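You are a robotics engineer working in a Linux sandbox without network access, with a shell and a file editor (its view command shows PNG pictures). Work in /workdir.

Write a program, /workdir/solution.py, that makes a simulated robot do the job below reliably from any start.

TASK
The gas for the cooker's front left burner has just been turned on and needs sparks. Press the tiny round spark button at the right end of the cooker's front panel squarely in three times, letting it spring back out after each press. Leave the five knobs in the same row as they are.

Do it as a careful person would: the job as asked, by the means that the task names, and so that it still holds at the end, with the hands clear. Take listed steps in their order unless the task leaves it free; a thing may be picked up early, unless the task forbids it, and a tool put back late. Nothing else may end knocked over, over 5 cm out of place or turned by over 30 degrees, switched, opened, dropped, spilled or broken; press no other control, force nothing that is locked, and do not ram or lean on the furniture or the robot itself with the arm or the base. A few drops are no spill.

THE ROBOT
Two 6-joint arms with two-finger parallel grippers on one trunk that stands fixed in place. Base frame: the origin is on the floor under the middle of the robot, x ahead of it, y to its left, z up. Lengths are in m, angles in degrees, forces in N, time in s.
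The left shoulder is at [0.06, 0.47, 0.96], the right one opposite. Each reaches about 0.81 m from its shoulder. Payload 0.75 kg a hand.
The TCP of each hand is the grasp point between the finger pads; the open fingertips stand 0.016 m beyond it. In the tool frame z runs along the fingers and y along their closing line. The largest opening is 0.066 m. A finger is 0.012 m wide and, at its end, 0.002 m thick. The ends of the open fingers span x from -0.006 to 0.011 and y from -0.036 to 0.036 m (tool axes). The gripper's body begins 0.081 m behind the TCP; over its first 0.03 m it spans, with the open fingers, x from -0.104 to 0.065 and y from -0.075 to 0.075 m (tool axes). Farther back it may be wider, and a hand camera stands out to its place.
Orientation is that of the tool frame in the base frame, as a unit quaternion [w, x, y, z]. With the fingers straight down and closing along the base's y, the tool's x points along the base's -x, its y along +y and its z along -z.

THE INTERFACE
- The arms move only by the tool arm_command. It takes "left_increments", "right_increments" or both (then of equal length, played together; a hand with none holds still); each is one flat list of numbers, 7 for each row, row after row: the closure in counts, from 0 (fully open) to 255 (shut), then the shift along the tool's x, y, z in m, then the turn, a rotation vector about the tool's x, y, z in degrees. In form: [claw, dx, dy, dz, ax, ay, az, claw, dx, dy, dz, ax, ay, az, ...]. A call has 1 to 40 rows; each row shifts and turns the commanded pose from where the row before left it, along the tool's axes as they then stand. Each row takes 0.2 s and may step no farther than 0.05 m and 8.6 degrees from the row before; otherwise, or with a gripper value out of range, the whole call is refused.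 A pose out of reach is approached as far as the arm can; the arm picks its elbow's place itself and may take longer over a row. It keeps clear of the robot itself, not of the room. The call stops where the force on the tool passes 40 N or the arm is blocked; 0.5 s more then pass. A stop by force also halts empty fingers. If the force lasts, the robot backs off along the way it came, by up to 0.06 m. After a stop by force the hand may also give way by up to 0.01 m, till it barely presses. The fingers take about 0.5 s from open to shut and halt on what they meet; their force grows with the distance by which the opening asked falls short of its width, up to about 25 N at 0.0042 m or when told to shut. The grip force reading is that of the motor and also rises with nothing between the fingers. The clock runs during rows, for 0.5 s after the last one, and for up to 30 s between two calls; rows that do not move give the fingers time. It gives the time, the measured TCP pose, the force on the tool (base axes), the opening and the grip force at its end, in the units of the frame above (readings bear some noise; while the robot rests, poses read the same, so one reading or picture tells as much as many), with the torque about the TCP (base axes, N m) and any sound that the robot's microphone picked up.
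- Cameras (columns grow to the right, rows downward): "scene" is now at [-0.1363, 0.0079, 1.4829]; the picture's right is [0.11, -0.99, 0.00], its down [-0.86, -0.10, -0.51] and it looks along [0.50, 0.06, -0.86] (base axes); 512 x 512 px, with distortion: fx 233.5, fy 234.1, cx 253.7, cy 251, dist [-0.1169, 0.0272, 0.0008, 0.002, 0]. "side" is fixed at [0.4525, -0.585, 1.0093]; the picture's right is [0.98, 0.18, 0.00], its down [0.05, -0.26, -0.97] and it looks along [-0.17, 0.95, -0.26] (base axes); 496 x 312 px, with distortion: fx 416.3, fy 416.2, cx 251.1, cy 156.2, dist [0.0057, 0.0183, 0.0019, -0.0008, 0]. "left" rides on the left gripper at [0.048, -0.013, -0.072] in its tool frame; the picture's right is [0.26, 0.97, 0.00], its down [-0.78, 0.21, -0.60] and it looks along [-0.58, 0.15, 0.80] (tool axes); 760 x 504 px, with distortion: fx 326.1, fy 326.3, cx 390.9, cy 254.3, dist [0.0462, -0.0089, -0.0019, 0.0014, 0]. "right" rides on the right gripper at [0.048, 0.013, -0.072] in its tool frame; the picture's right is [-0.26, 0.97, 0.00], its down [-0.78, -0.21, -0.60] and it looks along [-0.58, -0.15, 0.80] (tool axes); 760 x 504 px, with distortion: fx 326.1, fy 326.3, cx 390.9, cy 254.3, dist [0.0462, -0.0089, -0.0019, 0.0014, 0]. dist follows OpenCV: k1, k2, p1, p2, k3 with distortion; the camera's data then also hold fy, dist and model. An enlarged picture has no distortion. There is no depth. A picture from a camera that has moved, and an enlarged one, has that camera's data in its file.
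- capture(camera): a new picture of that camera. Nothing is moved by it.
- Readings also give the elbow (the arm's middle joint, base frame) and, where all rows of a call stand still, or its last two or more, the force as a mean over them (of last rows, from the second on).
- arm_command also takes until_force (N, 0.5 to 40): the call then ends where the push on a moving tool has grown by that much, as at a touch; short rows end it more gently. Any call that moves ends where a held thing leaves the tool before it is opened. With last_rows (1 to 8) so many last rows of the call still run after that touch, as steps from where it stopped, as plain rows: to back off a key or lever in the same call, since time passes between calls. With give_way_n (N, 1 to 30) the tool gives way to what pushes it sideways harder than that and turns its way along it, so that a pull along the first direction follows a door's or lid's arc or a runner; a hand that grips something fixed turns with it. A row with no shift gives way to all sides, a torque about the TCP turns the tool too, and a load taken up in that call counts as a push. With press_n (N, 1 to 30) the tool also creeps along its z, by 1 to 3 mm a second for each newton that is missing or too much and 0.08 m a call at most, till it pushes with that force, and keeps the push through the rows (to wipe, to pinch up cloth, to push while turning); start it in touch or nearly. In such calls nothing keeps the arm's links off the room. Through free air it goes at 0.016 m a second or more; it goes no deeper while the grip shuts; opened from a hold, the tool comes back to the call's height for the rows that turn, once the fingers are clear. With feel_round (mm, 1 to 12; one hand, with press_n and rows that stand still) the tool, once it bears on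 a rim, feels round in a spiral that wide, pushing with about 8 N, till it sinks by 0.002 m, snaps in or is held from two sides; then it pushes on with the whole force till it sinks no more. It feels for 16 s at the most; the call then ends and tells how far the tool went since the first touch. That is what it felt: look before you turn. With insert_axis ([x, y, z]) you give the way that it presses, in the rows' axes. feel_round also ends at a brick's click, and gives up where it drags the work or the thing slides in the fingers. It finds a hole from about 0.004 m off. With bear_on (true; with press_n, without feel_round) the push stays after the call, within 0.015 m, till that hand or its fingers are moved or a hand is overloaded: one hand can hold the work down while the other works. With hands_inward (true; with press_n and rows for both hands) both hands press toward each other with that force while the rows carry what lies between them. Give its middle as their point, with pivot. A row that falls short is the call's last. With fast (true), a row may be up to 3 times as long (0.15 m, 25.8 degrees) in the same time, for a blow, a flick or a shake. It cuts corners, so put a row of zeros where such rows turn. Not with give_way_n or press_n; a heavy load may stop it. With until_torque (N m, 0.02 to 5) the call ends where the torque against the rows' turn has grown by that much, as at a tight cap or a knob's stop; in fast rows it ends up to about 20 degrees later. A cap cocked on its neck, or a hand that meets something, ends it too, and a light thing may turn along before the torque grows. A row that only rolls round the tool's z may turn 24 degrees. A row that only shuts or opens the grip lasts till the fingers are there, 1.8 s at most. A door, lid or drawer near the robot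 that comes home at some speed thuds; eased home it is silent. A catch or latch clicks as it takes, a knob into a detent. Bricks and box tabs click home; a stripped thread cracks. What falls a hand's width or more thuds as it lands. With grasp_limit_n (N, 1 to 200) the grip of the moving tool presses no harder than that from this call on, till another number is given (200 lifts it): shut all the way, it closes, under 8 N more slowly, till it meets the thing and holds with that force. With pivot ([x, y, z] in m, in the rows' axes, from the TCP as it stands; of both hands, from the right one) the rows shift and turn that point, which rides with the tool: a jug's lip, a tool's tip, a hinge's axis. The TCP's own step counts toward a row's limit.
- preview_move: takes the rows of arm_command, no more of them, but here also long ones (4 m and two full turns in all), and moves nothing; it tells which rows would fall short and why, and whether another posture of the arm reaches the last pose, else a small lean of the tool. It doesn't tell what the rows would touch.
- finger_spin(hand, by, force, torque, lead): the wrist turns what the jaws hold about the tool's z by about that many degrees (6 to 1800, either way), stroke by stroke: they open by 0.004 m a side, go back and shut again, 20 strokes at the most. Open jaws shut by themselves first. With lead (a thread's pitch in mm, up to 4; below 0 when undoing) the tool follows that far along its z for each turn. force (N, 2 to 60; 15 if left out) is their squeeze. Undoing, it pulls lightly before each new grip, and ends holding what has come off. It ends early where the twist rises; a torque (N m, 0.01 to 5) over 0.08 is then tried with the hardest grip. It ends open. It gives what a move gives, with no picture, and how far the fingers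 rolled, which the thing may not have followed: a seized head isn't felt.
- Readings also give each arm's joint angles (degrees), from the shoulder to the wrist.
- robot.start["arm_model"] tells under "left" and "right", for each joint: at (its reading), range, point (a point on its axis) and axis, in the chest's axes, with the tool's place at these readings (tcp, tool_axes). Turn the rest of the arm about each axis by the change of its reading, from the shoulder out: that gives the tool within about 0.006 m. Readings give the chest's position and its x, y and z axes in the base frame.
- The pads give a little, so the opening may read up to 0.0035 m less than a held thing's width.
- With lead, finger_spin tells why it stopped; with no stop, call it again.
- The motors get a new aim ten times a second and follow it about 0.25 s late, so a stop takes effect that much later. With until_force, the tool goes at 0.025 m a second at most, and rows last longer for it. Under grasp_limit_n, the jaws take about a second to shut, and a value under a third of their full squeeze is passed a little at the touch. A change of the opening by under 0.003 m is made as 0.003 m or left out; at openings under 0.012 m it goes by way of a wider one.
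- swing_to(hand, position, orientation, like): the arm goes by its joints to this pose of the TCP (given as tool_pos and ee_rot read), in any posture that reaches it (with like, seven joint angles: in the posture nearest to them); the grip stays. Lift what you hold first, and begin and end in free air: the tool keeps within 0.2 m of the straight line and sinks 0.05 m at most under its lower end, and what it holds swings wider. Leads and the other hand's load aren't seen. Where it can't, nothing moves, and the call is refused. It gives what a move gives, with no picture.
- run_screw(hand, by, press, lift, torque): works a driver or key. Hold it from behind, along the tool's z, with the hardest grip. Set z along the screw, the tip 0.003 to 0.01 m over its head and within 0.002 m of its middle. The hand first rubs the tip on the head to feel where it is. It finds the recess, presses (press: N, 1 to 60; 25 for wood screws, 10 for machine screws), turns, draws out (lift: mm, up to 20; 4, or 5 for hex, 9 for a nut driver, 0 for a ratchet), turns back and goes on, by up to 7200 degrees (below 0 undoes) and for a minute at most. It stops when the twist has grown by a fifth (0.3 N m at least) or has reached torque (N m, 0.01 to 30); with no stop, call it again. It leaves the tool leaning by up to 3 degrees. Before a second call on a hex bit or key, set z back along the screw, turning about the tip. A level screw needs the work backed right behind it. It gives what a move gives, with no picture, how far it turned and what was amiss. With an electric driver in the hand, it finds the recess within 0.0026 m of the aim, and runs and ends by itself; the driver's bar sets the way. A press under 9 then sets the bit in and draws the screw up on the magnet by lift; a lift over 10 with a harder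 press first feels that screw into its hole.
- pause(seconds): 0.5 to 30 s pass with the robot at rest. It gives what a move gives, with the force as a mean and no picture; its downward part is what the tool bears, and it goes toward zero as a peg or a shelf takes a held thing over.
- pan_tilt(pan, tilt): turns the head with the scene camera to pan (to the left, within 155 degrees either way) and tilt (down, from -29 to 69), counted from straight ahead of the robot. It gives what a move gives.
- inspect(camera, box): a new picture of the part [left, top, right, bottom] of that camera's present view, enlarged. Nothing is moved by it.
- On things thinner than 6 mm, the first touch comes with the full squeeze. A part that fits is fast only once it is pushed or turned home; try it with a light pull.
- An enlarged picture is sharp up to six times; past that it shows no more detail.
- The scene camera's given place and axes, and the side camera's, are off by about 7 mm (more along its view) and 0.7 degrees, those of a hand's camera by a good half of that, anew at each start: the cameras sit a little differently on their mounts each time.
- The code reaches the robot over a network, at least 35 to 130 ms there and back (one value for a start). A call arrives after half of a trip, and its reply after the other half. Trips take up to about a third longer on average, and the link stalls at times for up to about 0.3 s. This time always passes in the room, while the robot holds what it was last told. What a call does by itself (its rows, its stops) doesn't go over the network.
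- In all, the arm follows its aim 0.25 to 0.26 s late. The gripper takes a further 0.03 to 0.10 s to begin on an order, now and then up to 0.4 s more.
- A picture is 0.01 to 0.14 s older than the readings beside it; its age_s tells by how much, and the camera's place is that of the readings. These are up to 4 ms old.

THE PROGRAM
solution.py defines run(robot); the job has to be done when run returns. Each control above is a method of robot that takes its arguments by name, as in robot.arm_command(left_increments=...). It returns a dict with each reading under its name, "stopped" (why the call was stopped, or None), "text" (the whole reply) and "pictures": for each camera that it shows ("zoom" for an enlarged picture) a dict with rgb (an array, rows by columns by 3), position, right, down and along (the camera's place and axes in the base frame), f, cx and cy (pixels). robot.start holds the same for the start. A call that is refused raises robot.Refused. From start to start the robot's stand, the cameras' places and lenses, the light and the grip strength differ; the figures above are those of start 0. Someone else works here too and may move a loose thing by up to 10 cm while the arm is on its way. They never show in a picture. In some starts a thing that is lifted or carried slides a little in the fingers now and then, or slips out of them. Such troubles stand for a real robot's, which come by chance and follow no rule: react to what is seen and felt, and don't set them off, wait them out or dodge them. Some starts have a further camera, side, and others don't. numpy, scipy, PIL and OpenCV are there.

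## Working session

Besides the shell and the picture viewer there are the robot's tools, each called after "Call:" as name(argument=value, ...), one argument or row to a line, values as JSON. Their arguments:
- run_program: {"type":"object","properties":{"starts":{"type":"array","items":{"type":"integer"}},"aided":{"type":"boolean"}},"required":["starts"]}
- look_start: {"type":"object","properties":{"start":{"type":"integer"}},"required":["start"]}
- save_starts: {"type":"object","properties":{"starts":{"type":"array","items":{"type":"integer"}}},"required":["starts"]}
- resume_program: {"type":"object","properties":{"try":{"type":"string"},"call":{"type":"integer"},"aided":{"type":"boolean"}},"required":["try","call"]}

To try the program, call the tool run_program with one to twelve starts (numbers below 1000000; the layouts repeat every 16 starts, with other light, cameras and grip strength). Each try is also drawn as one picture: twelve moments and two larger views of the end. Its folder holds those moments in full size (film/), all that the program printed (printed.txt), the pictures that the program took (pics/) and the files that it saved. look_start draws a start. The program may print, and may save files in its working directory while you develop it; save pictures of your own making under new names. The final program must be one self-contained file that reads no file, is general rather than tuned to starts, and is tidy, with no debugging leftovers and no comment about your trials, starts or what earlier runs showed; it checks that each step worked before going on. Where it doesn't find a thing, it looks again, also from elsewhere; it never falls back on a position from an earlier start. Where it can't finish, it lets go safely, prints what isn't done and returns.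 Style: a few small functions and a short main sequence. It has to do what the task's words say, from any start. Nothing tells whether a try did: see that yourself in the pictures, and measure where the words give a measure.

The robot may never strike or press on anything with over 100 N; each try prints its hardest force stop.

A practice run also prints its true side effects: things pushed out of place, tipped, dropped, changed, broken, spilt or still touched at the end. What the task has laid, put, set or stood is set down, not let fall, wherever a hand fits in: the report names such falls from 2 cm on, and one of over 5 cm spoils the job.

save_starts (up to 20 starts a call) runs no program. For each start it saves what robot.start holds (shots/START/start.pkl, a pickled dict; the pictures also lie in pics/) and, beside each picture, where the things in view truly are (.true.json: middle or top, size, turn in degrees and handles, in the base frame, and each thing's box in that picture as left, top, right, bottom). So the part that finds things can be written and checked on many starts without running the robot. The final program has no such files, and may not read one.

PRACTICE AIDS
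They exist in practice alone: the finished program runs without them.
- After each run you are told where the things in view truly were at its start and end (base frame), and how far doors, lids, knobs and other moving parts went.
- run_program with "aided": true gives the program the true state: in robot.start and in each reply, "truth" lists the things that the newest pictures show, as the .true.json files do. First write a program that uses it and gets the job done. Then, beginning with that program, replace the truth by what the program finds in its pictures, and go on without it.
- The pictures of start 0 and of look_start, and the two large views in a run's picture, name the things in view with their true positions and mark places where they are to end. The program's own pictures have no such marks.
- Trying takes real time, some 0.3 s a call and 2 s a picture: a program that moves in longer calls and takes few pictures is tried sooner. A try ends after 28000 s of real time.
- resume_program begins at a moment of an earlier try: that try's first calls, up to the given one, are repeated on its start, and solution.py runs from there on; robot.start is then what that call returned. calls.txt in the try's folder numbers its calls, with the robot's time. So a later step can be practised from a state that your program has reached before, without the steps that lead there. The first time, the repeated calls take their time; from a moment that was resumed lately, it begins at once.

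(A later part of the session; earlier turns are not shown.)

View /workdir/pics/sides.png

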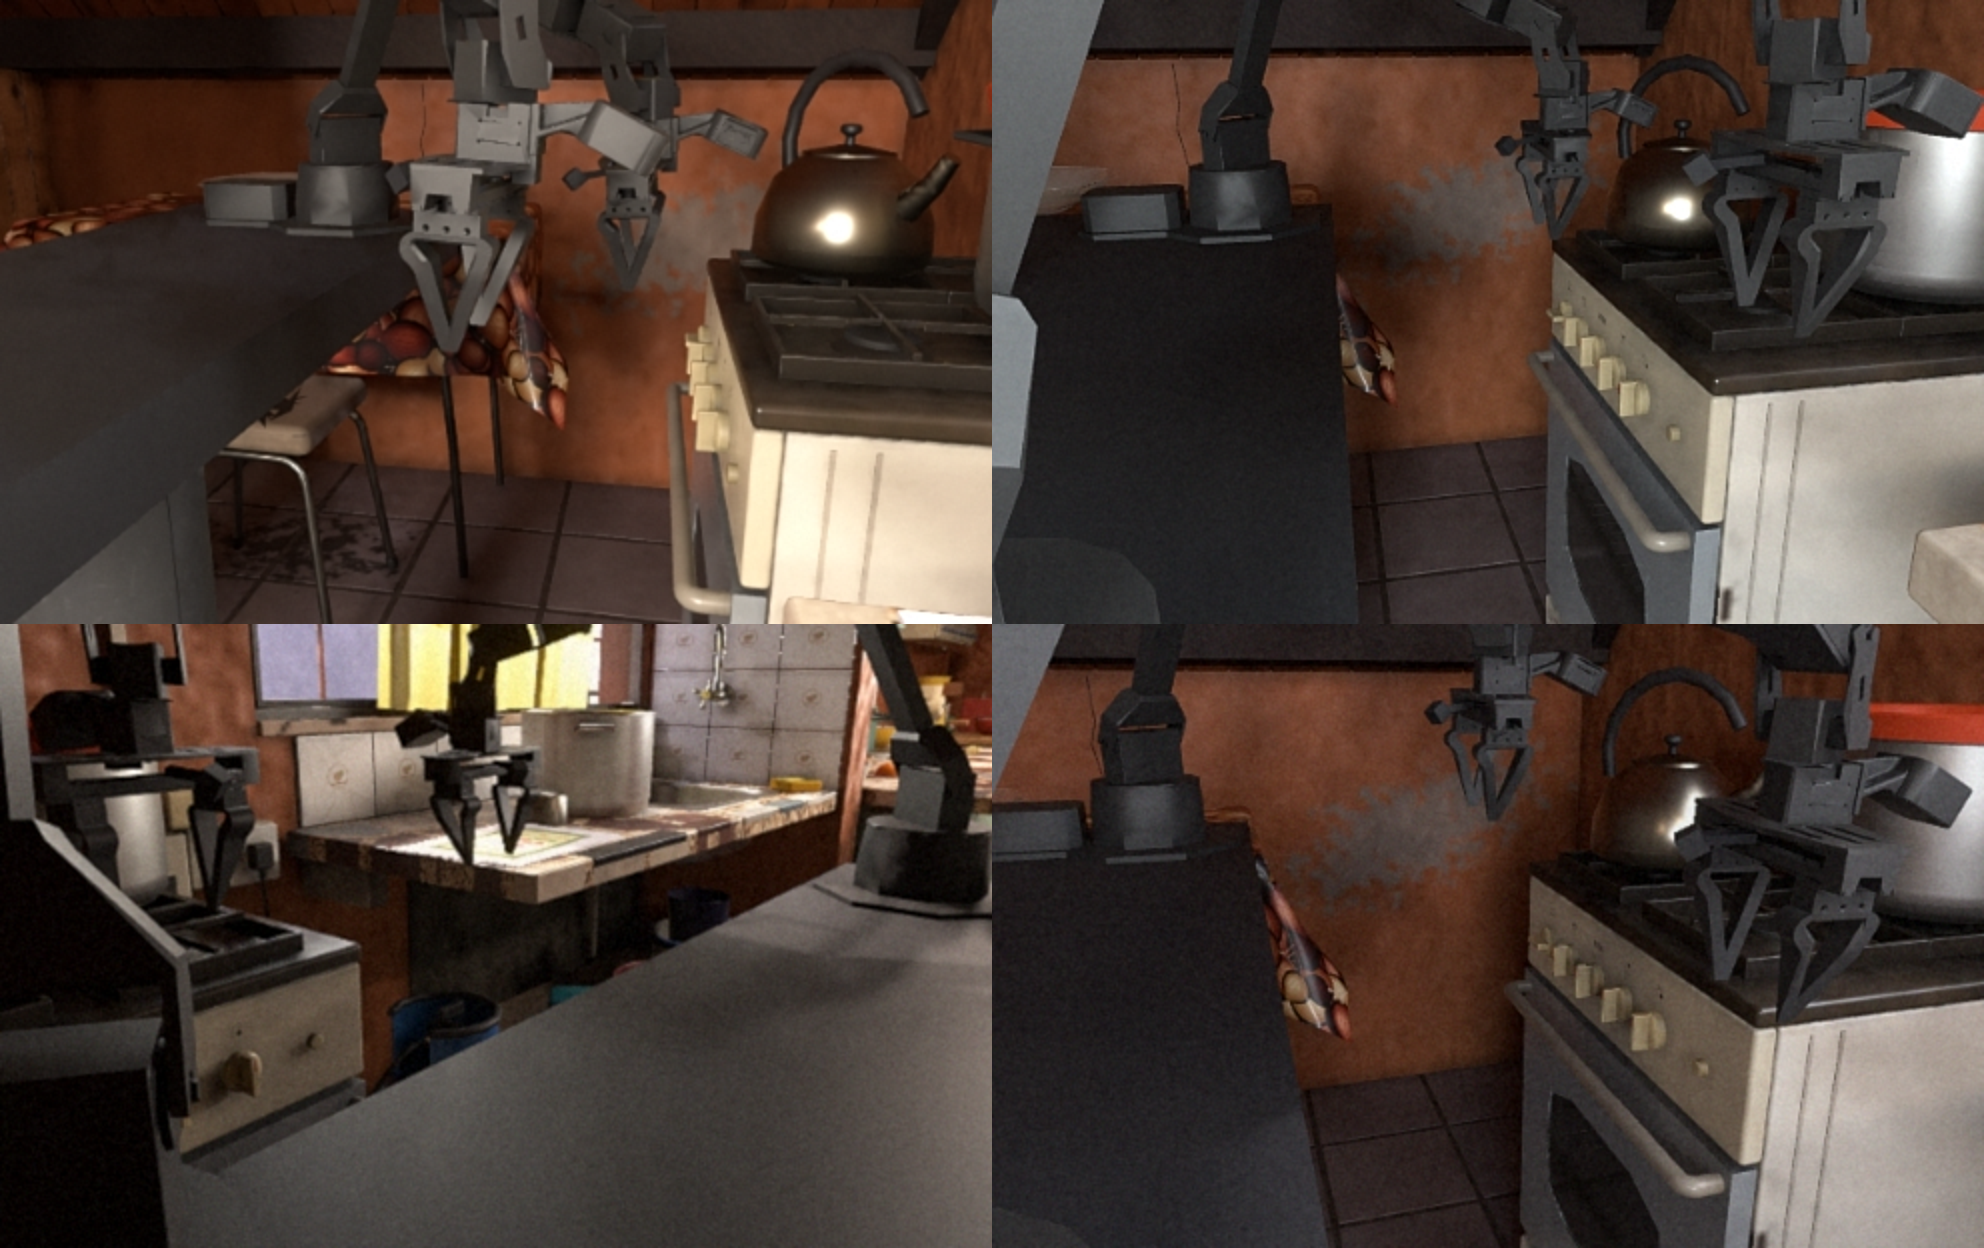

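```bash
cd /workdir; cat > kin.py <<'E'
import pickle, numpy as np
from scipy.spatial.transform import Rotation as Rot
from scipy.optimize import least_squares
np.set_printoptions(precision=3,suppress=True,linewidth=200)
def fk(m,q):
    R=np.eye(3); t=np.zeros(3); pts=[]
    for a,p,q0,qi in zip(m['axis'],m['point'],m['at'],q):
        a=np.array(a);p=np.array(p)
        pts.append(R@p+t+[0,0,.96])
        Rj=Rot.from_rotvec(a*np.radians(qi-q0)).as_matrix()
        t=R@(p-Rj@p)+t; R=R@Rj
    return R@np.array(m['tcp'])+t+[0,0,.96], R@np.array(m['tool_axes']).T, np.array(pts)
def ik(m,p,R,q0):
    idx=[0,1,3,4,5,6]
    lo,hi=np.array(m['range'])[idx].T
    def full(x):
        q=np.zeros(7);q[idx]=x;return q
    def f(x):
        a,b,_=fk(m,full(x))
        return np.r_[a-p,0.2*Rot.from_matrix(b@R.T).as_rotvec()]
    r=least_squares(f,np.clip(np.array(q0)[idx],lo+1,hi-1),bounds=(lo,hi))
    return full(r.x),np.linalg.norm(r.fun)
def toolR(pitch,yaw,roll):
    R0=np.array([[0,0,1],[0,1,0],[-1,0,0.]])
    return Rot.from_euler('ZY',[yaw,pitch],degrees=True).as_matrix()@R0@Rot.from_euler('z',roll,degrees=True).as_matrix()
if __name__=='__main__':
    s=pickle.load(open('shots/0/start.pkl','rb'))
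    for b in [(0.525,0.042),(0.475,-0.008),(0.475,0.042),(0.525,-0.058)]:
      for h in('left','right'):
        m=s['arm_model'][h]
        for pitch in (0,10,20):
          for back in (0,0.05):
            R=toolR(pitch,0,0)
            p=np.array([b[0]-back,b[1],.715])-0.016*R[:,2]
            sg=1 if h=='left' else -1
            q,e=ik(m,p,R,[60,-20,0,60,sg*70,-70,0])
            pts=fk(m,q)[2]
            print(b,h,pitch,back,q.round(),round(e,4),'elbow',pts[3],'wrist',pts[5])
E
python3 kin.py
```

```text
(0.525, 0.042) left 0 0 [ 59.  70.   0.  76.  63. -66. -30.] 0.0363 elbow [0.216 0.211 1.007] wrist [0.303 0.067 0.758]
(0.525, 0.042) left 0 0.05 [ 64.  70.   0.  79.  68. -72. -28.] 0.027 elbow [0.19  0.197 1.007] wrist [0.256 0.06  0.748]
(0.525, 0.042) left 10 0 [ 59.  70.   0.  72.  71. -61. -36.] 0.0151 elbow [0.216 0.211 1.007] wrist [0.311 0.054 0.769]
(0.525, 0.042) left 10 0.05 [ 65.  70.   0.  76.  74. -67. -33.] 0.0048 elbow [0.19  0.197 1.007] wrist [0.262 0.046 0.758]
(0.525, 0.042) left 20 0 [ 59.  69.   0.  69.  80. -54. -45.] 0.0 elbow [0.217 0.213 1.012] wrist [0.322 0.042 0.789]
(0.525, 0.042) left 20 0.05 [ 64.  66.   0.  77.  81. -58. -39.] 0.0 elbow [0.192 0.203 1.029] wrist [0.272 0.042 0.789]
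(0.525, 0.042) right 0 0 [ 62.  70.   0.  67.  69. -58. -40.] 0.0707 elbow [ 0.201 -0.203  1.007] wrist [ 0.297 -0.02   0.789]
(0.525, 0.042) right 0 0.05 [ 67.  70.   0.  69.  73. -64. -39.] 0.0599 elbow [ 0.176 -0.191  1.007] wrist [ 0.252 -0.01   0.78 ]
(0.525, 0.042) right 10 0 [ 62.  70.   0.  63.  78. -53. -47.] 0.053 elbow [ 0.202 -0.203  1.007] wrist [ 0.305 -0.009  0.803]
(0.525, 0.042) right 10 0.05 [ 67.  70.   0.  65.  81. -59. -45.] 0.0412 elbow [ 0.177 -0.191  1.007] wrist [0.259 0.003 0.793]
(0.525, 0.042) right 20 0 [ 61.  70.   0.  59.  89. -49. -56.] 0.0385 elbow [ 0.204 -0.204  1.007] wrist [0.316 0.002 0.82 ]
(0.525, 0.042) right 20 0.05 [ 67.  70.   0.  61.  91. -55. -54.] 0.0252 elbow [ 0.18  -0.193  1.007] wrist [0.27  0.016 0.81 ]
(0.475, -0.008) left 0 0 [ 66.  70.   0.  73.  71. -67. -35.] 0.0455 elbow [0.181 0.193 1.007] wrist [0.253 0.028 0.767]
(0.475, -0.008) left 0 0.05 [ 72.  70.   0.  76.  75. -72. -33.] 0.0379 elbow [0.154 0.183 1.007] wrist [0.206 0.021 0.759]
(0.475, -0.008) left 10 0 [ 66.  70.   0.  69.  78. -62. -40.] 0.0253 elbow [0.182 0.193 1.007] wrist [0.26  0.014 0.779]
(0.475, -0.008) left 10 0.05 [ 72.  70.   0.  72.  82. -68. -39.] 0.0169 elbow [0.154 0.183 1.007] wrist [0.212 0.006 0.771]
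(0.475, -0.008) left 20 0 [ 66.  70.   0.  65.  88. -58. -49.] 0.0077 elbow [0.184 0.194 1.007] wrist [ 0.272 -0.     0.796]
(0.475, -0.008) left 20 0.05 [ 71.  69.   0.  68.  91. -63. -46.] 0.0 elbow [0.157 0.184 1.01 ] wrist [ 0.222 -0.008  0.789]
(0.475, -0.008) right 0 0 [ 66.  70.   0.  75.  70. -69. -33.] 0.0391 elbow [ 0.184 -0.194  1.007] wrist [ 0.254 -0.037  0.761]
(0.475, -0.008) right 0 0.05 [ 72.  70.   0.  78.  74. -74. -31.] 0.0317 elbow [ 0.156 -0.183  1.007] wrist [ 0.207 -0.031  0.753]
(0.475, -0.008) right 10 0 [ 66.  70.   0.  71.  77. -64. -38.] 0.0182 elbow [ 0.184 -0.194  1.007] wrist [ 0.261 -0.023  0.773]
(0.475, -0.008) right 10 0.05 [ 71.  70.   0.  74.  81. -69. -36.] 0.01 elbow [ 0.156 -0.183  1.007] wrist [ 0.212 -0.016  0.764]
(0.475, -0.008) right 20 0 [ 65.  70.   0.  67.  87. -59. -47.] 0.0 elbow [ 0.186 -0.195  1.007] wrist [ 0.272 -0.008  0.789]
(0.475, -0.008) right 20 0.05 [ 71.  67.   0.  73.  88. -62. -42.] 0.0 elbow [ 0.159 -0.187  1.021] wrist [ 0.222 -0.008  0.789]
(0.475, 0.042) left 0 0 [ 64.  70.   0.  79.  68. -72. -28.] 0.027 elbow [0.19  0.197 1.007] wrist [0.256 0.06  0.748]
(0.475, 0.042) left 0 0.05 [ 70.  70.   0.  82.  73. -77. -26.] 0.0203 elbow [0.161 0.185 1.007] wrist [0.207 0.055 0.741]
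(0.475, 0.042) left 10 0 [ 65.  70.   0.  76.  74. -67. -33.] 0.0048 elbow [0.19  0.197 1.007] wrist [0.262 0.046 0.758]
(0.475, 0.042) left 10 0.05 [ 70.  69.   0.  80.  78. -71. -30.] 0.0 elbow [0.161 0.186 1.011] wrist [0.212 0.042 0.753]
(0.475, 0.042) left 20 0 [ 64.  66.   0.  77.  81. -58. -39.] 0.0 elbow [0.192 0.203 1.029] wrist [0.272 0.042 0.789]
(0.475, 0.042) left 20 0.05 [ 69.  63.   0.  84.  84. -62. -35.] 0.0 elbow [0.165 0.194 1.041] wrist [0.222 0.042 0.789]
(0.475, 0.042) right 0 0 [ 67.  70.   0.  69.  73. -64. -39.] 0.0599 elbow [ 0.176 -0.191  1.007] wrist [ 0.252 -0.01   0.78 ]
(0.475, 0.042) right 0 0.05 [ 73.  70.   0.  71.  76. -69. -38.] 0.0518 elbow [ 0.15  -0.181  1.007] wrist [ 0.205 -0.002  0.773]
(0.475, 0.042) right 10 0 [ 67.  70.   0.  65.  81. -59. -45.] 0.0412 elbow [ 0.177 -0.191  1.007] wrist [0.259 0.003 0.793]
(0.475, 0.042) right 10 0.05 [ 73.  70.   0.  67.  84. -65. -43.] 0.0323 elbow [ 0.151 -0.182  1.007] wrist [0.212 0.012 0.786]
(0.475, 0.042) right 20 0 [ 67.  70.   0.  61.  91. -55. -54.] 0.0252 elbow [ 0.18  -0.193  1.007] wrist [0.27  0.016 0.81 ]
(0.475, 0.042) right 20 0.05 [ 72.  70.   0.  63.  93. -61. -51.] 0.0151 elbow [ 0.154 -0.183  1.007] wrist [0.222 0.026 0.802]
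(0.525, -0.058) left 0 0 [ 63.  70.   0.  65.  70. -57. -42.] 0.0784 elbow [0.199 0.201 1.007] wrist [0.296 0.013 0.795]
(0.525, -0.058) left 0 0.05 [ 68.  70.   0.  67.  73. -62. -40.] 0.0674 elbow [0.174 0.19  1.007] wrist [0.251 0.002 0.786]
(0.525, -0.058) left 10 0 [ 62.  70.   0.  61.  79. -52. -48.] 0.0614 elbow [0.2   0.202 1.007] wrist [0.304 0.002 0.808]
(0.525, -0.058) left 10 0.05 [ 68.  70.   0.  64.  82. -58. -47.] 0.0493 elbow [0.175 0.191 1.007] wrist [ 0.258 -0.01   0.8  ]
(0.525, -0.058) left 20 0 [ 62.  70.   0.  57.  90. -48. -58.] 0.0475 elbow [0.202 0.203 1.007] wrist [ 0.315 -0.007  0.825]
(0.525, -0.058) left 20 0.05 [ 67.  70.   0.  59.  92. -54. -55.] 0.0341 elbow [0.178 0.192 1.007] wrist [ 0.269 -0.022  0.817]
(0.525, -0.058) right 0 0 [ 58.  70.   0.  78.  62. -68. -28.] 0.0307 elbow [ 0.22  -0.213  1.007] wrist [ 0.304 -0.078  0.753]
(0.525, -0.058) right 0 0.05 [ 64.  70.   0.  82.  67. -74. -26.] 0.0218 elbow [ 0.194 -0.199  1.007] wrist [ 0.257 -0.071  0.742]
(0.525, -0.058) right 10 0 [ 58.  70.   0.  74.  69. -62. -34.] 0.0089 elbow [ 0.219 -0.213  1.007] wrist [ 0.311 -0.064  0.763]
(0.525, -0.058) right 10 0.05 [ 64.  70.   0.  79.  72. -68. -31.] 0.0 elbow [ 0.193 -0.199  1.008] wrist [ 0.263 -0.058  0.753]
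(0.525, -0.058) right 20 0 [ 58.  67.   0.  74.  77. -54. -41.] 0.0 elbow [ 0.221 -0.217  1.022] wrist [ 0.322 -0.058  0.789]
(0.525, -0.058) right 20 0.05 [ 63.  64.   0.  82.  79. -58. -36.] 0.0 elbow [ 0.196 -0.207  1.038] wrist [ 0.272 -0.058  0.789]
```

```bash
cd /workdir; cat > kin2.py <<'E'
from kin import *
s=pickle.load(open('shots/0/start.pkl','rb'))
for b,h in [((0.525,0.042),'left'),((0.475,-0.008),'right'),((0.475,-0.008),'left'),((0.475,0.042),'left'),((0.525,-0.058),'right')]:
    m=s['arm_model'][h]; sg=1 if h=='left' else -1
    print(b,h)
    for yaw in (0,5,10,15):
      for pitch in range(0,30,1):
        R=toolR(pitch,-sg*yaw,0)
        p=np.array([b[0]+0.01,b[1],.715])-0.016*R[:,2]
        q,e=ik(m,p,R,[60,60,0,60,70,-70,-30])
        if e<1e-4 and q[1]<69:
            pts=fk(m,q)[2]
            print('  yaw',yaw,'pitch',pitch,'tot',round(np.degrees(np.arccos(R[0,2])),1),q.round(),pts[5]);break
E
python3 kin2.py
cat > solution.py <<'E'
import numpy as np, pickle
from scipy.spatial.transform import Rotation as Rot
from PIL import Image
np.set_printoptions(precision=4,suppress=True,linewidth=200)
def toolR(pitch,yaw,roll=0):
    R0=np.array([[0,0,1],[0,1,0],[-1,0,0.]])
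    return Rot.from_euler('ZY',[yaw,pitch],degrees=True)*Rot.from_matrix(R0)*Rot.from_euler('z',roll,degrees=True)
def pose(r,h):
    w,x,y,z=r[h+'_ee_rot']
    return np.array(r[h+'_tool_pos']),Rot.from_quat([x,y,z,w])
def rows(p0,R0,p1,R1,claw,step=0.02,turn=5):
    rv=(R0.inv()*R1).as_rotvec(degrees=True)
    n=int(max(1,np.ceil(np.linalg.norm(p1-p0)/step),np.ceil(np.linalg.norm(rv)/turn)))
    out=[];R=R0
    for i in range(n):
        out+=[claw,*R.inv().apply((p1-p0)/n),*(rv/n)]
        R=R*Rot.from_rotvec(rv/n,degrees=True)
    return [float(v) for v in out]
def run(robot):
    r=robot.start
    T={t['name']:t for t in r['truth']} if isinstance(r['truth'],list) else r['truth']
    b=np.array(T['spark button']['handles'][0]); print(b)
    cmd={h:pose(r,h) for h in('left','right')}
    log=[]
    def go(h,p,R,claw,**k):
        nonlocal r
        kw={a:k.pop(a) for a in('step',) if a in k}
        r=robot.arm_command(**{h+'_increments':rows(*cmd[h],p,R,claw,**kw)},**k)
        cmd[h]=(p,R)
        q,Q=pose(r,h)
        print(h,'t',r['time_s'],'cmd',p,'err',q-p,'rot',(Q*R.inv()).as_rotvec(degrees=True).round(1),'F',r[h+'_wrist_force'],r[h+'_joint angles'],r['stopped'],list(r['pictures']))
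    for h,s in(('left',1),('right',-1)):
        go(h,np.array([0.3,0.33*s,0.97]),toolR(90,0),0)
    print(r['text'])
    r=robot.pan_tilt(pan=8,tilt=50); print(r['text'])
    r=robot.capture(camera='scene'); print(r['text'])
    r=robot.inspect(camera='scene',box=[170,170,340,340]); print(r['text'],{k:v for k,v in r['pictures']['zoom'].items() if k!='rgb'},r['pictures']['zoom']['rgb'].shape)
    h='left' if b[1]>0.01 else 'right'; s=1 if h=='left' else -1
    go(h,np.array([b[0]-0.12,b[1],0.88]),toolR(60,0),0)
    robot.capture(camera=h)
    go(h,b+[-0.10,0,0.04],toolR(40,0),0)
    robot.capture(camera=h)
    R=toolR(18,-8*s); z=R.apply([0,0,1])
    go(h,b+[-0.05,0,0]-0.016*z,R,0)
    robot.capture(camera=h)
    go(h,b+[-0.03,0,0]-0.016*z,R,0)
    robot.capture(camera=h)
    go(h,*cmd[h],255)
    r=robot.pause(seconds=1); print(r['text'])
    robot.capture(camera=h)
    r=robot.inspect(camera=h,box=[280,110,500,290])
    robot.capture(camera='side')
E
```

```text
(0.525, 0.042) left
  yaw 0 pitch 22 tot 22.0 [ 57.  69.   0.  67.  83. -52. -48.] [0.335 0.042 0.796]
  yaw 5 pitch 18 tot 18.7 [ 57.  69.   0.  72.  71. -52. -39.] [0.331 0.06  0.782]
  yaw 10 pitch 15 tot 18.0 [ 55.  68.   0.  76.  60. -53. -31.] [0.33  0.078 0.771]
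  yaw 15 pitch 12 tot 19.1 [ 54.  69.   0.  79.  49. -54. -24.] [0.331 0.097 0.76 ]
(0.475, -0.008) right
  yaw 0 pitch 24 tot 24.0 [ 64.  69.   0.  66.  91. -55. -51.] [ 0.288 -0.008  0.803]
  yaw 5 pitch 19 tot 19.6 [ 63.  69.   0.  71.  79. -55. -43.] [ 0.282 -0.026  0.785]
  yaw 10 pitch 15 tot 18.0 [ 63.  69.   0.  75.  68. -56. -35.] [ 0.28  -0.044  0.771]
  yaw 15 pitch 12 tot 19.1 [ 62.  69.   0.  78.  57. -57. -28.] [ 0.281 -0.063  0.76 ]
(0.475, -0.008) left
  yaw 5 pitch 24 tot 24.5 [ 64.  69.   0.  66.  87. -51. -51.] [0.289 0.009 0.803]
  yaw 10 pitch 19 tot 21.4 [ 63.  69.   0.  71.  74. -52. -41.] [0.284 0.027 0.785]
  yaw 15 pitch 15 tot 21.1 [ 62.  69.   0.  75.  62. -53. -33.] [0.284 0.046 0.771]
(0.475, 0.042) left
  yaw 0 pitch 15 tot 15.0 [ 63.  69.   0.  75.  77. -62. -37.] [0.277 0.042 0.771]
  yaw 5 pitch 12 tot 13.0 [ 62.  69.   0.  79.  68. -63. -31.] [0.275 0.06  0.76 ]
  yaw 10 pitch 10 tot 14.1 [ 61.  68.   0.  82.  59. -63. -25.] [0.276 0.079 0.753]
  yaw 15 pitch 8 tot 17.0 [ 60.  68.   0.  86.  51. -64. -20.] [0.279 0.097 0.745]
(0.525, -0.058) right
  yaw 0 pitch 18 tot 18.0 [ 57.  69.   0.  72.  76. -55. -41.] [ 0.33  -0.058  0.782]
  yaw 5 pitch 15 tot 15.8 [ 56.  68.   0.  76.  65. -55. -33.] [ 0.327 -0.076  0.771]
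  yaw 10 pitch 12 tot 15.6 [ 55.  69.   0.  79.  55. -57. -27.] [ 0.327 -0.095  0.76 ]
  yaw 15 pitch 10 tot 18.0 [ 53.  69.   0.  82.  46. -58. -21.] [ 0.33  -0.113  0.753]
```

Call:
run_program(
  starts=[0,1],
  aided=true,
)

```text
start 0: the program ran to its end; ended at 20 s after 18 calls; force stops 0; side effects: none; picture: runs/002_start0/film.png
truly, at the start (base frame, m): spark button middle [0.529, 0.042, 0.715], slid to -0.0 (shut 0.0, open 0.004); right back burner knob middle [0.523, 0.197, 0.715], turned to 0.0 degrees (shut 0.0, open 160.0); right front burner knob middle [0.523, 0.127, 0.715], turned to 0.0 degrees (shut 0.0, open 160.0); oven knob middle [0.523, 0.267, 0.715], turned to 0.0 degrees (shut 0.0, open 190.0); left back burner knob middle [0.523, 0.337, 0.715], turned to 0.0 degrees (shut 0.0, open 160.0); left front burner knob middle [0.523, 0.407, 0.715], turned to 90.0 degrees (shut 0.0, open 160.0); kettle middle [0.669, 0.349, 0.94], turned 125.0 degrees; kettle lid middle [0.66, 0.362, 0.955], turned 0.0 degrees; pasta pot middle [0.835, 0.132, 0.908], turned 135.0 degrees; colander middle [0.835, 0.132, 0.965], turned 0.0 degrees; oven door middle [0.539, 0.237, 0.444], turned to 0.0 degrees (shut 0.0, open 88.0)
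truly, at the end (base frame, m): spark button middle [0.529, 0.042, 0.715], slid to -0.0 (shut 0.0, open 0.004); right front burner knob middle [0.523, 0.127, 0.715], turned to 0.0 degrees (shut 0.0, open 160.0); right back burner knob middle [0.523, 0.197, 0.715], turned to 0.0 degrees (shut 0.0, open 160.0); oven knob middle [0.523, 0.267, 0.715], turned to 0.0 degrees (shut 0.0, open 190.0); left back burner knob middle [0.523, 0.337, 0.715], turned to 0.0 degrees (shut 0.0, open 160.0); oven door middle [0.539, 0.237, 0.444], turned to 0.0 degrees (shut 0.0, open 88.0); left front burner knob middle [0.523, 0.407, 0.715], turned to 90.0 degrees (shut 0.0, open 160.0); printed tea towel middle [0.664, -0.45, 0.831], its own corners [[0.564, -0.608, 0.831], [0.572, -0.607, 0.833], [0.547, -0.31, 0.833], [0.547, -0.311, 0.831]], 52% lying open; pasta pot middle [0.835, 0.132, 0.908], turned 135.0 degrees; kettle middle [0.669, 0.349, 0.94], turned 125.0 degrees
truly, parts that move: spark button slides from 0 (shut) to 4 (open) mm: -0 at the start, -0 to -0 on the way, -0 at the end; right back burner knob turns from 0 (shut) to 160 (open) degrees: 0 at the start, 0 to 0 on the way, 0 at the end; right front burner knob turns from 0 (shut) to 160 (open) degrees: 0 at the start, 0 to 0 on the way, 0 at the end; oven knob turns from 0 (shut) to 190 (open) degrees: 0 at the start, 0 to 0 on the way, 0 at the end; left back burner knob turns from 0 (shut) to 160 (open) degrees: 0 at the start, 0 to 0 on the way, 0 at the end; left front burner knob turns from 0 (shut) to 160 (open) degrees: 90 at the start, 90 to 90 on the way, 90 at the end; oven door turns from 0 (shut) to 88 (open) degrees: 0 at the start, 0 to 0 on the way, 0 at the end
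orque: [-0.2, -0.26, 0.03]
left_width: 0.066
left_grip_force: 0.1
left_joint angles: [30.1, -11.9, 0.0, 121.1, 0.2, 70.9, 30.2]
left_elbow: [0.057, 0.4719, 1.266]
right_tool_pos: [0.3009, -0.3281, 0.9677]
right_ee_rot: [-0.002, 0.002, 1.0, 0.003]
right_wrist_force: [10.2, 7.4, 0.1]
right_torque: [0.08, -0.31, 0.02]
right_width: 0.066
right_grip_force: 0.0
right_joint angles: [30.2, -12.0, 0.0, 121.2, 0.5, 70.8, 30.1]
right_elbow: [0.056, -0.472, 1.2659]
chest position: [-0.0001, -0.0001, 0.9599]
chest axes: [[1.0, 0.0, 0.0], [0.0, 1.0, 0.0], [0.0, 0.0, 1.0]]
head pan, tilt: [8.0, 50.1]
taken
2.92 times; it has an f, cx and cy of its own {'position': array([-0.1256,  0.0115,  1.4958]), 'right': array([ 0.1398, -0.9902,  0.    ]), 'down': array([-0.7592, -0.1072, -0.642 ]), 'along': array([ 0.6357,  0.0897, -0.7667]), 'f': 681.1, 'cx': 252.6, 'cy': 243.8, 'age_s': 0.107} (512, 512, 3)
left t 11.8 cmd [0.405 0.042 0.88 ] err [-0.001   0.0039  0.0027] rot [-0.2 -0.   0.2] F [-8.9, 17.4, -0.4] [60.0, 33.4, 0.0, 80.5, -32.1, 54.5, 76.5] None []
left t 14.0 cmd [0.425 0.042 0.755] err [0.0021 0.0012 0.0044] rot [-0.2  0.2  0.3] F [-6.0, 13.9, 6.2] [63.3, 50.7, 0.0, 85.3, -73.5, 45.5, 119.6] None []
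left t 15.7 cmd [0.4599 0.0441 0.7199] err [-0.0004  0.0007  0.0049] rot [-0.   0.4  0. ] F [-6.0, 10.3, 9.1] [62.0, 63.0, 0.0, 85.4, -111.9, 55.9, 149.2] None []
left t 16.7 cmd [0.4799 0.0441 0.7199] err [-0.0007  0.0021  0.0054] rot [-0.2 -0.5  0.1] F [-7.6, 11.7, 9.7] [59.9, 64.3, 0.0, 82.6, -113.5, 55.0, 148.4] None []
left t 18.1 cmd [0.4799 0.0441 0.7199] err [0.0003 0.0008 0.0048] rot [ 0.  -0.5  0.1] F [-6.2, 7.5, 7.6] [59.9, 64.4, 0.0, 82.3, -113.4, 54.9, 147.9] None []
time_s: 19.7
left_tool_pos: [0.4803, 0.0448, 0.7247]
left_ee_rot: [0.59, 0.057, 0.804, -0.041]
left_wrist_force: [-4.6, 7.0, 7.0]
left_mean force: [-5.29, 6.92, 7.33]
left_torque: [0.03, -0.09, 0.16]
left_width: 0.0
left_grip_force: 19.9
left_joint angles: [59.8, 64.5, 0.0, 82.2, -113.4, 54.9, 147.9]
left_elbow: [0.209, 0.214, 1.036]
right_tool_pos: [0.2992, -0.3293, 0.9676]
right_ee_rot: [-0.003, 0.002, 1.0, 0.003]
right_wrist_force: [5.9, 4.3, -1.2]
right_mean force: [5.98, 4.04, -1.83]
right_torque: [0.01, -0.18, -0.03]
right_width: 0.066
right_grip_force: 0.1
right_joint angles: [30.1, -12.2, 0.0, 121.4, 0.5, 70.9, 30.1]
right_elbow: [0.055, -0.473, 1.266]
chest position: [-0.0001, -0.0001, 0.9599]
chest axes: [[1.0, 0.0, 0.0], [0.0, 1.0, 0.0], [0.0, 0.0, 1.0]]
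head pan, tilt: [8.0, 50.1]

start 1: the program ran to its end; ended at 20 s after 18 calls; force stops 0; side effects: none; picture: runs/002_start1/film.png
truly, at the start (base frame, m): spark button middle [0.479, -0.008, 0.715], slid to -0.0 (shut 0.0, open 0.004); oven knob middle [0.473, 0.217, 0.715], turned to 0.0 degrees (shut 0.0, open 190.0); right back burner knob middle [0.473, 0.147, 0.715], turned to 0.0 degrees (shut 0.0, open 160.0); left back burner knob middle [0.473, 0.287, 0.715], turned to 0.0 degrees (shut 0.0, open 160.0); right front burner knob middle [0.473, 0.077, 0.715], turned to 0.0 degrees (shut 0.0, open 160.0); kettle middle [0.619, 0.299, 0.94], turned 125.0 degrees; kettle lid middle [0.61, 0.312, 0.955], turned 0.0 degrees; left front burner knob middle [0.473, 0.357, 0.715], turned to 90.0 degrees (shut 0.0, open 160.0); printed tea towel middle [0.614, -0.5, 0.831], its own corners [[0.514, -0.658, 0.831], [0.522, -0.657, 0.833], [0.497, -0.36, 0.833], [0.497, -0.361, 0.831]], 52% lying open; pasta pot middle [0.785, 0.082, 0.908], turned 135.0 degrees; colander middle [0.785, 0.082, 0.965], turned 0.0 degrees; oven door middle [0.489, 0.187, 0.444], turned to 0.0 degrees (shut 0.0, open 88.0)
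truly, at the end (base frame, m): spark button middle [0.479, -0.008, 0.715], slid to -0.0 (shut 0.0, open 0.004); right front burner knob middle [0.473, 0.077, 0.715], turned to 0.0 degrees (shut 0.0, open 160.0); right back burner knob middle [0.473, 0.147, 0.715], turned to 0.0 degrees (shut 0.0, open 160.0); oven knob middle [0.473, 0.217, 0.715], turned to 0.0 degrees (shut 0.0, open 190.0); left back burner knob middle [0.473, 0.287, 0.715], turned to 0.0 degrees (shut 0.0, open 160.0); left front burner knob middle [0.473, 0.357, 0.715], turned to 90.0 degrees (shut 0.0, open 160.0); kettle lid middle [0.61, 0.312, 0.955], turned 0.0 degrees; kettle middle [0.619, 0.299, 0.94], turned 125.0 degrees; oven door middle [0.489, 0.187, 0.444], turned to 0.0 degrees (shut 0.0, open 88.0); pasta pot middle [0.785, 0.082, 0.908], turned 135.0 degrees; colander middle [0.785, 0.082, 0.965], turned 0.0 degrees
truly, parts that move: spark button slides from 0 (shut) to 4 (open) mm: -0 at the start, -0 to -0 on the way, -0 at the end; oven knob turns from 0 (shut) to 190 (open) degrees: 0 at the start, 0 to 0 on the way, 0 at the end; right back burner knob turns from 0 (shut) to 160 (open) degrees: 0 at the start, 0 to 0 on the way, 0 at the end; left back burner knob turns from 0 (shut) to 160 (open) degrees: 0 at the start, 0 to 0 on the way, 0 at the end; right front burner knob turns from 0 (shut) to 160 (open) degrees: 0 at the start, 0 to 0 on the way, 0 at the end; left front burner knob turns from 0 (shut) to 160 (open) degrees: 90 at the start, 90 to 90 on the way, 90 at the end; oven door turns from 0 (shut) to 88 (open) degrees: 0 at the start, 0 to 0 on the way, 0 at the end
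left_width: 0.0661
left_grip_force: 0.0
left_joint angles: [30.4, -11.8, 0.0, 120.8, 0.2, 71.2, 30.3]
left_elbow: [0.057, 0.4721, 1.2661]
right_tool_pos: [0.3023, -0.3281, 0.9683]
right_ee_rot: [0.002, 0.001, 1.0, 0.0]
right_wrist_force: [9.6, 6.8, -0.9]
right_torque: [0.3, -0.33, -0.04]
right_width: 0.0661
right_grip_force: 0.1
right_joint angles: [30.4, -11.9, 0.0, 120.9, -0.1, 70.8, 30.5]
right_elbow: [0.0569, -0.4719, 1.2658]
chest position: [-0.0001, 0.0001, 0.96]
chest axes: [[1.0, 0.0, 0.0], [0.0, 1.0, 0.0], [0.0, 0.0, 1.0]]
head pan, tilt: [7.9, 49.9]
taken
2.92 times; it has an f, cx and cy of its own {'position': array([-0.1254,  0.0114,  1.496 ]), 'right': array([ 0.138 , -0.9904,  0.    ]), 'down': array([-0.7578, -0.1055, -0.6439]), 'along': array([ 0.6378,  0.0888, -0.7651]), 'f': 702.9, 'cx': 252.8, 'cy': 244.0, 'age_s': 0.022} (512, 512, 3)
right t 11.0 cmd [ 0.355 -0.008  0.88 ] err [ 0.0007 -0.0038  0.0027] rot [-0.2 -0.3 -0.2] F [-5.6, -16.1, -0.2] [67.0, 35.3, 0.0, 77.3, -32.7, 59.4, 82.1] None []
right t 13.2 cmd [ 0.375 -0.008  0.755] err [ 0.0036 -0.0039  0.0044] rot [ 0.  -0.3 -0.4] F [-2.8, -9.0, 6.7] [70.2, 52.1, 0.0, 82.4, -69.2, 50.8, 120.0] None []
right t 15.1 cmd [ 0.4099 -0.0101  0.7199] err [ 0.002  -0.0018  0.003 ] rot [-0.4  0.  -0.1] F [-4.8, -10.9, 9.9] [69.2, 64.6, 0.0, 81.9, -103.9, 59.3, 145.2] None []
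right t 16.2 cmd [ 0.4299 -0.0101  0.7199] err [ 0.0031 -0.003   0.0045] rot [-0.  -0.5 -0.5] F [-7.5, -11.6, 9.4] [66.9, 65.4, 0.0, 79.6, -105.4, 58.3, 144.5] None []
right t 17.6 cmd [ 0.4299 -0.0101  0.7199] err [ 0.0032 -0.0019  0.0045] rot [-0.1 -0.7 -0. ] F [-5.3, -9.5, 8.0] [66.9, 65.5, 0.0, 79.6, -105.9, 58.2, 144.5] None []
time_s: 19.2
left_tool_pos: [0.3001, 0.329, 0.9687]
left_ee_rot: [-0.003, 0.0, 1.0, 0.0]
left_wrist_force: [5.4, -4.2, -1.4]
left_mean force: [5.6, -3.56, -1.7]
left_torque: [-0.09, -0.08, 0.06]
left_width: 0.0661
left_grip_force: 0.0
left_joint angles: [30.3, -12.1, 0.0, 121.0, 0.2, 71.3, 30.2]
left_elbow: [0.0561, 0.4719, 1.266]
right_tool_pos: [0.4333, -0.0119, 0.7243]
right_ee_rot: [0.591, -0.057, 0.803, 0.04]
right_wrist_force: [-3.6, -8.7, 6.8]
right_mean force: [-4.17, -8.84, 7.43]
right_torque: [0.03, -0.21, 0.0]
right_width: 0.0
right_grip_force: 25.6
right_joint angles: [66.9, 65.5, 0.0, 79.5, -105.8, 58.2, 144.5]
right_elbow: [0.177, -0.196, 1.0302]
chest position: [-0.0001, 0.0001, 0.96]
chest axes: [[1.0, 0.0, 0.0], [0.0, 1.0, 0.0], [0.0, 0.0, 1.0]]
head pan, tilt: [7.9, 49.9]
```

```bash
cd /workdir; ls runs/002_start0 runs/002_start0/*/; cat runs/002_start0/calls.txt | cut -c1-200; head -30 runs/002_start0/printed.txt
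```

```text
runs/002_start0:
calls.txt
film
film.png
pics
printed.txt
solution.py

runs/002_start0/film/:
00_0s.png
01_0s.png
02_6s.png
03_6s.png
04_8s.png
05_8s.png
06_14s.png
07_14s.png
08_20s.png
09_20s.png
10_20s.png
11_20s.png

runs/002_start0/pics/:
000_left.json
000_left.png
000_right.json
000_right.png
000_scene.json
000_scene.png
000_side.json
000_side.png
005_scene.json
005_scene.png
006_zoom.json
006_zoom.png
008_left.json
008_left.png
011_left.json
011_left.png
013_left.json
013_left.png
015_left.json
015_left.png
019_left.json
019_left.png
020_zoom.json
020_zoom.png
021_side.json
021_side.png
1 3.0 s arm_command
2 6.4 s arm_command
3 7.7 s pan_tilt
4 7.8 s capture
5 7.9 s inspect
6 11.8 s arm_command
7 11.9 s capture
8 14.0 s arm_command
9 14.1 s capture
10 15.7 s arm_command
11 15.9 s capture
12 16.7 s arm_command
13 16.8 s capture
14 18.1 s arm_command
15 19.7 s pause
16 19.8 s capture
17 20.0 s inspect
18 20.1 s capture
[0.525 0.042 0.715]
left t 3.0 cmd [0.3  0.33 0.97] err [ 0.0024 -0.0017 -0.0021] rot [-0.2  0.   0.2] F [9.9, -8.5, 1.0] [30.2, -11.8, 0.0, 120.9, 0.2, 70.8, 30.2] None []
right t 6.4 cmd [ 0.3  -0.33  0.97] err [ 0.0011  0.0026 -0.0022] rot [ 0.3  0.1 -0.1] F [11.0, 7.9, 0.9] [30.3, -11.9, 0.0, 121.1, 0.5, 70.8, 30.2] None []
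time_s: 6.4
left_tool_pos: [0.3014, 0.3292, 0.9677]
left_ee_rot: [-0.001, -0.002, 1.0, -0.001]
left_wrist_force: [8.6, -6.8, -0.1]
left_torque: [-0.26, -0.28, 0.07]
left_width: 0.066
left_grip_force: 0.1
left_joint angles: [30.1, -11.9, 0.0, 121.1, 0.2, 70.9, 30.2]
left_elbow: [0.057, 0.4719, 1.266]
right_tool_pos: [0.3011, -0.3274, 0.9678]
right_ee_rot: [-0.001, 0.001, 1.0, 0.003]
right_wrist_force: [11.0, 7.9, 0.9]
right_torque: [0.07, -0.37, -0.02]
right_width: 0.066
right_grip_force: 0.1
right_joint angles: [30.3, -11.9, 0.0, 121.1, 0.5, 70.8, 30.2]
right_elbow: [0.057, -0.4719, 1.2659]
right joints allow a turn about the tool's z of: [140.0, -200.0]
chest position: [-0.0001, -0.0001, 0.9599]
chest axes: [[1.0, 0.0, 0.0], [0.0, 1.0, 0.0], [0.0, 0.0, 1.0]]
head pan, tilt: [6.4, 59.7]
time_s: 7.7
left_tool_pos: [0.3012, 0.3294, 0.9676]
left_ee_rot: [-0.001, -0.002, 1.0, -0.001]
left_wrist_force: [9.0, -6.5, -1.0]
left_torque: [-0.2, -0.26, 0.03]
left_width: 0.066
```

View /workdir/runs/002_start0/film.png

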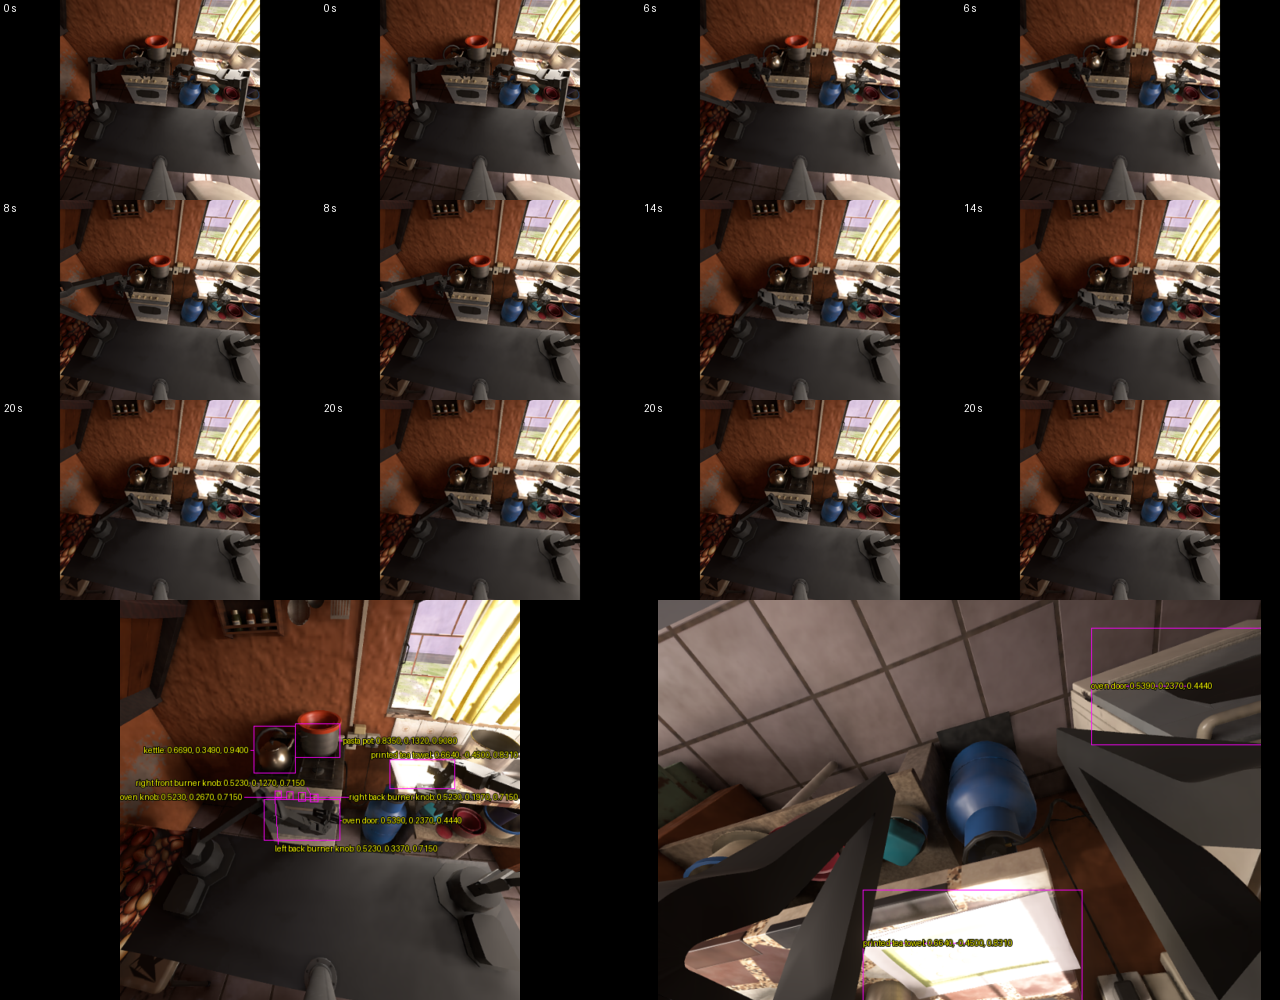

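```bash
cd /workdir; cat > mont.py <<'E'
import sys
from PIL import Image, ImageDraw
out,cols,w=sys.argv[1],int(sys.argv[2]),int(sys.argv[3])
ims=[Image.open(f).convert('RGB') for f in sys.argv[4:]]
ims=[i.resize((w,int(i.height*w/i.width)),Image.LANCZOS) for i in ims]
h=max(i.height for i in ims)
M=Image.new('RGB',(cols*w,h*((len(ims)+cols-1)//cols)))
for j,i in enumerate(ims):
    ImageDraw.Draw(i).text((3,3),sys.argv[4+j].replace('runs/','').replace('pics/',''),fill=(0,255,0))
    M.paste(i,((j%cols)*w,(j//cols)*h))
M.save(out)
E
cd runs/002_start0/pics; python3 /workdir/mont.py /workdir/pics/m.png 2 760 008_left.png 011_left.png 013_left.png 015_left.png 019_left.png 020_zoom.png; cat 020_zoom.json; cd /workdir; python3 mont.py pics/m2.png 2 640 runs/002_start[01]/pics/006_zoom.png runs/002_start[01]/pics/021_side.png
```

```text
{"position": [0.3963, 0.044, 0.7003], "right": [0.0591, 0.9686, -0.2413], "down": [-0.3043, 0.2477, 0.9198], "along": [0.9508, 0.0191, 0.3094], "f": 922.5, "cx": 382.8, "cy": 403.4, "age_s": 0.113}
```

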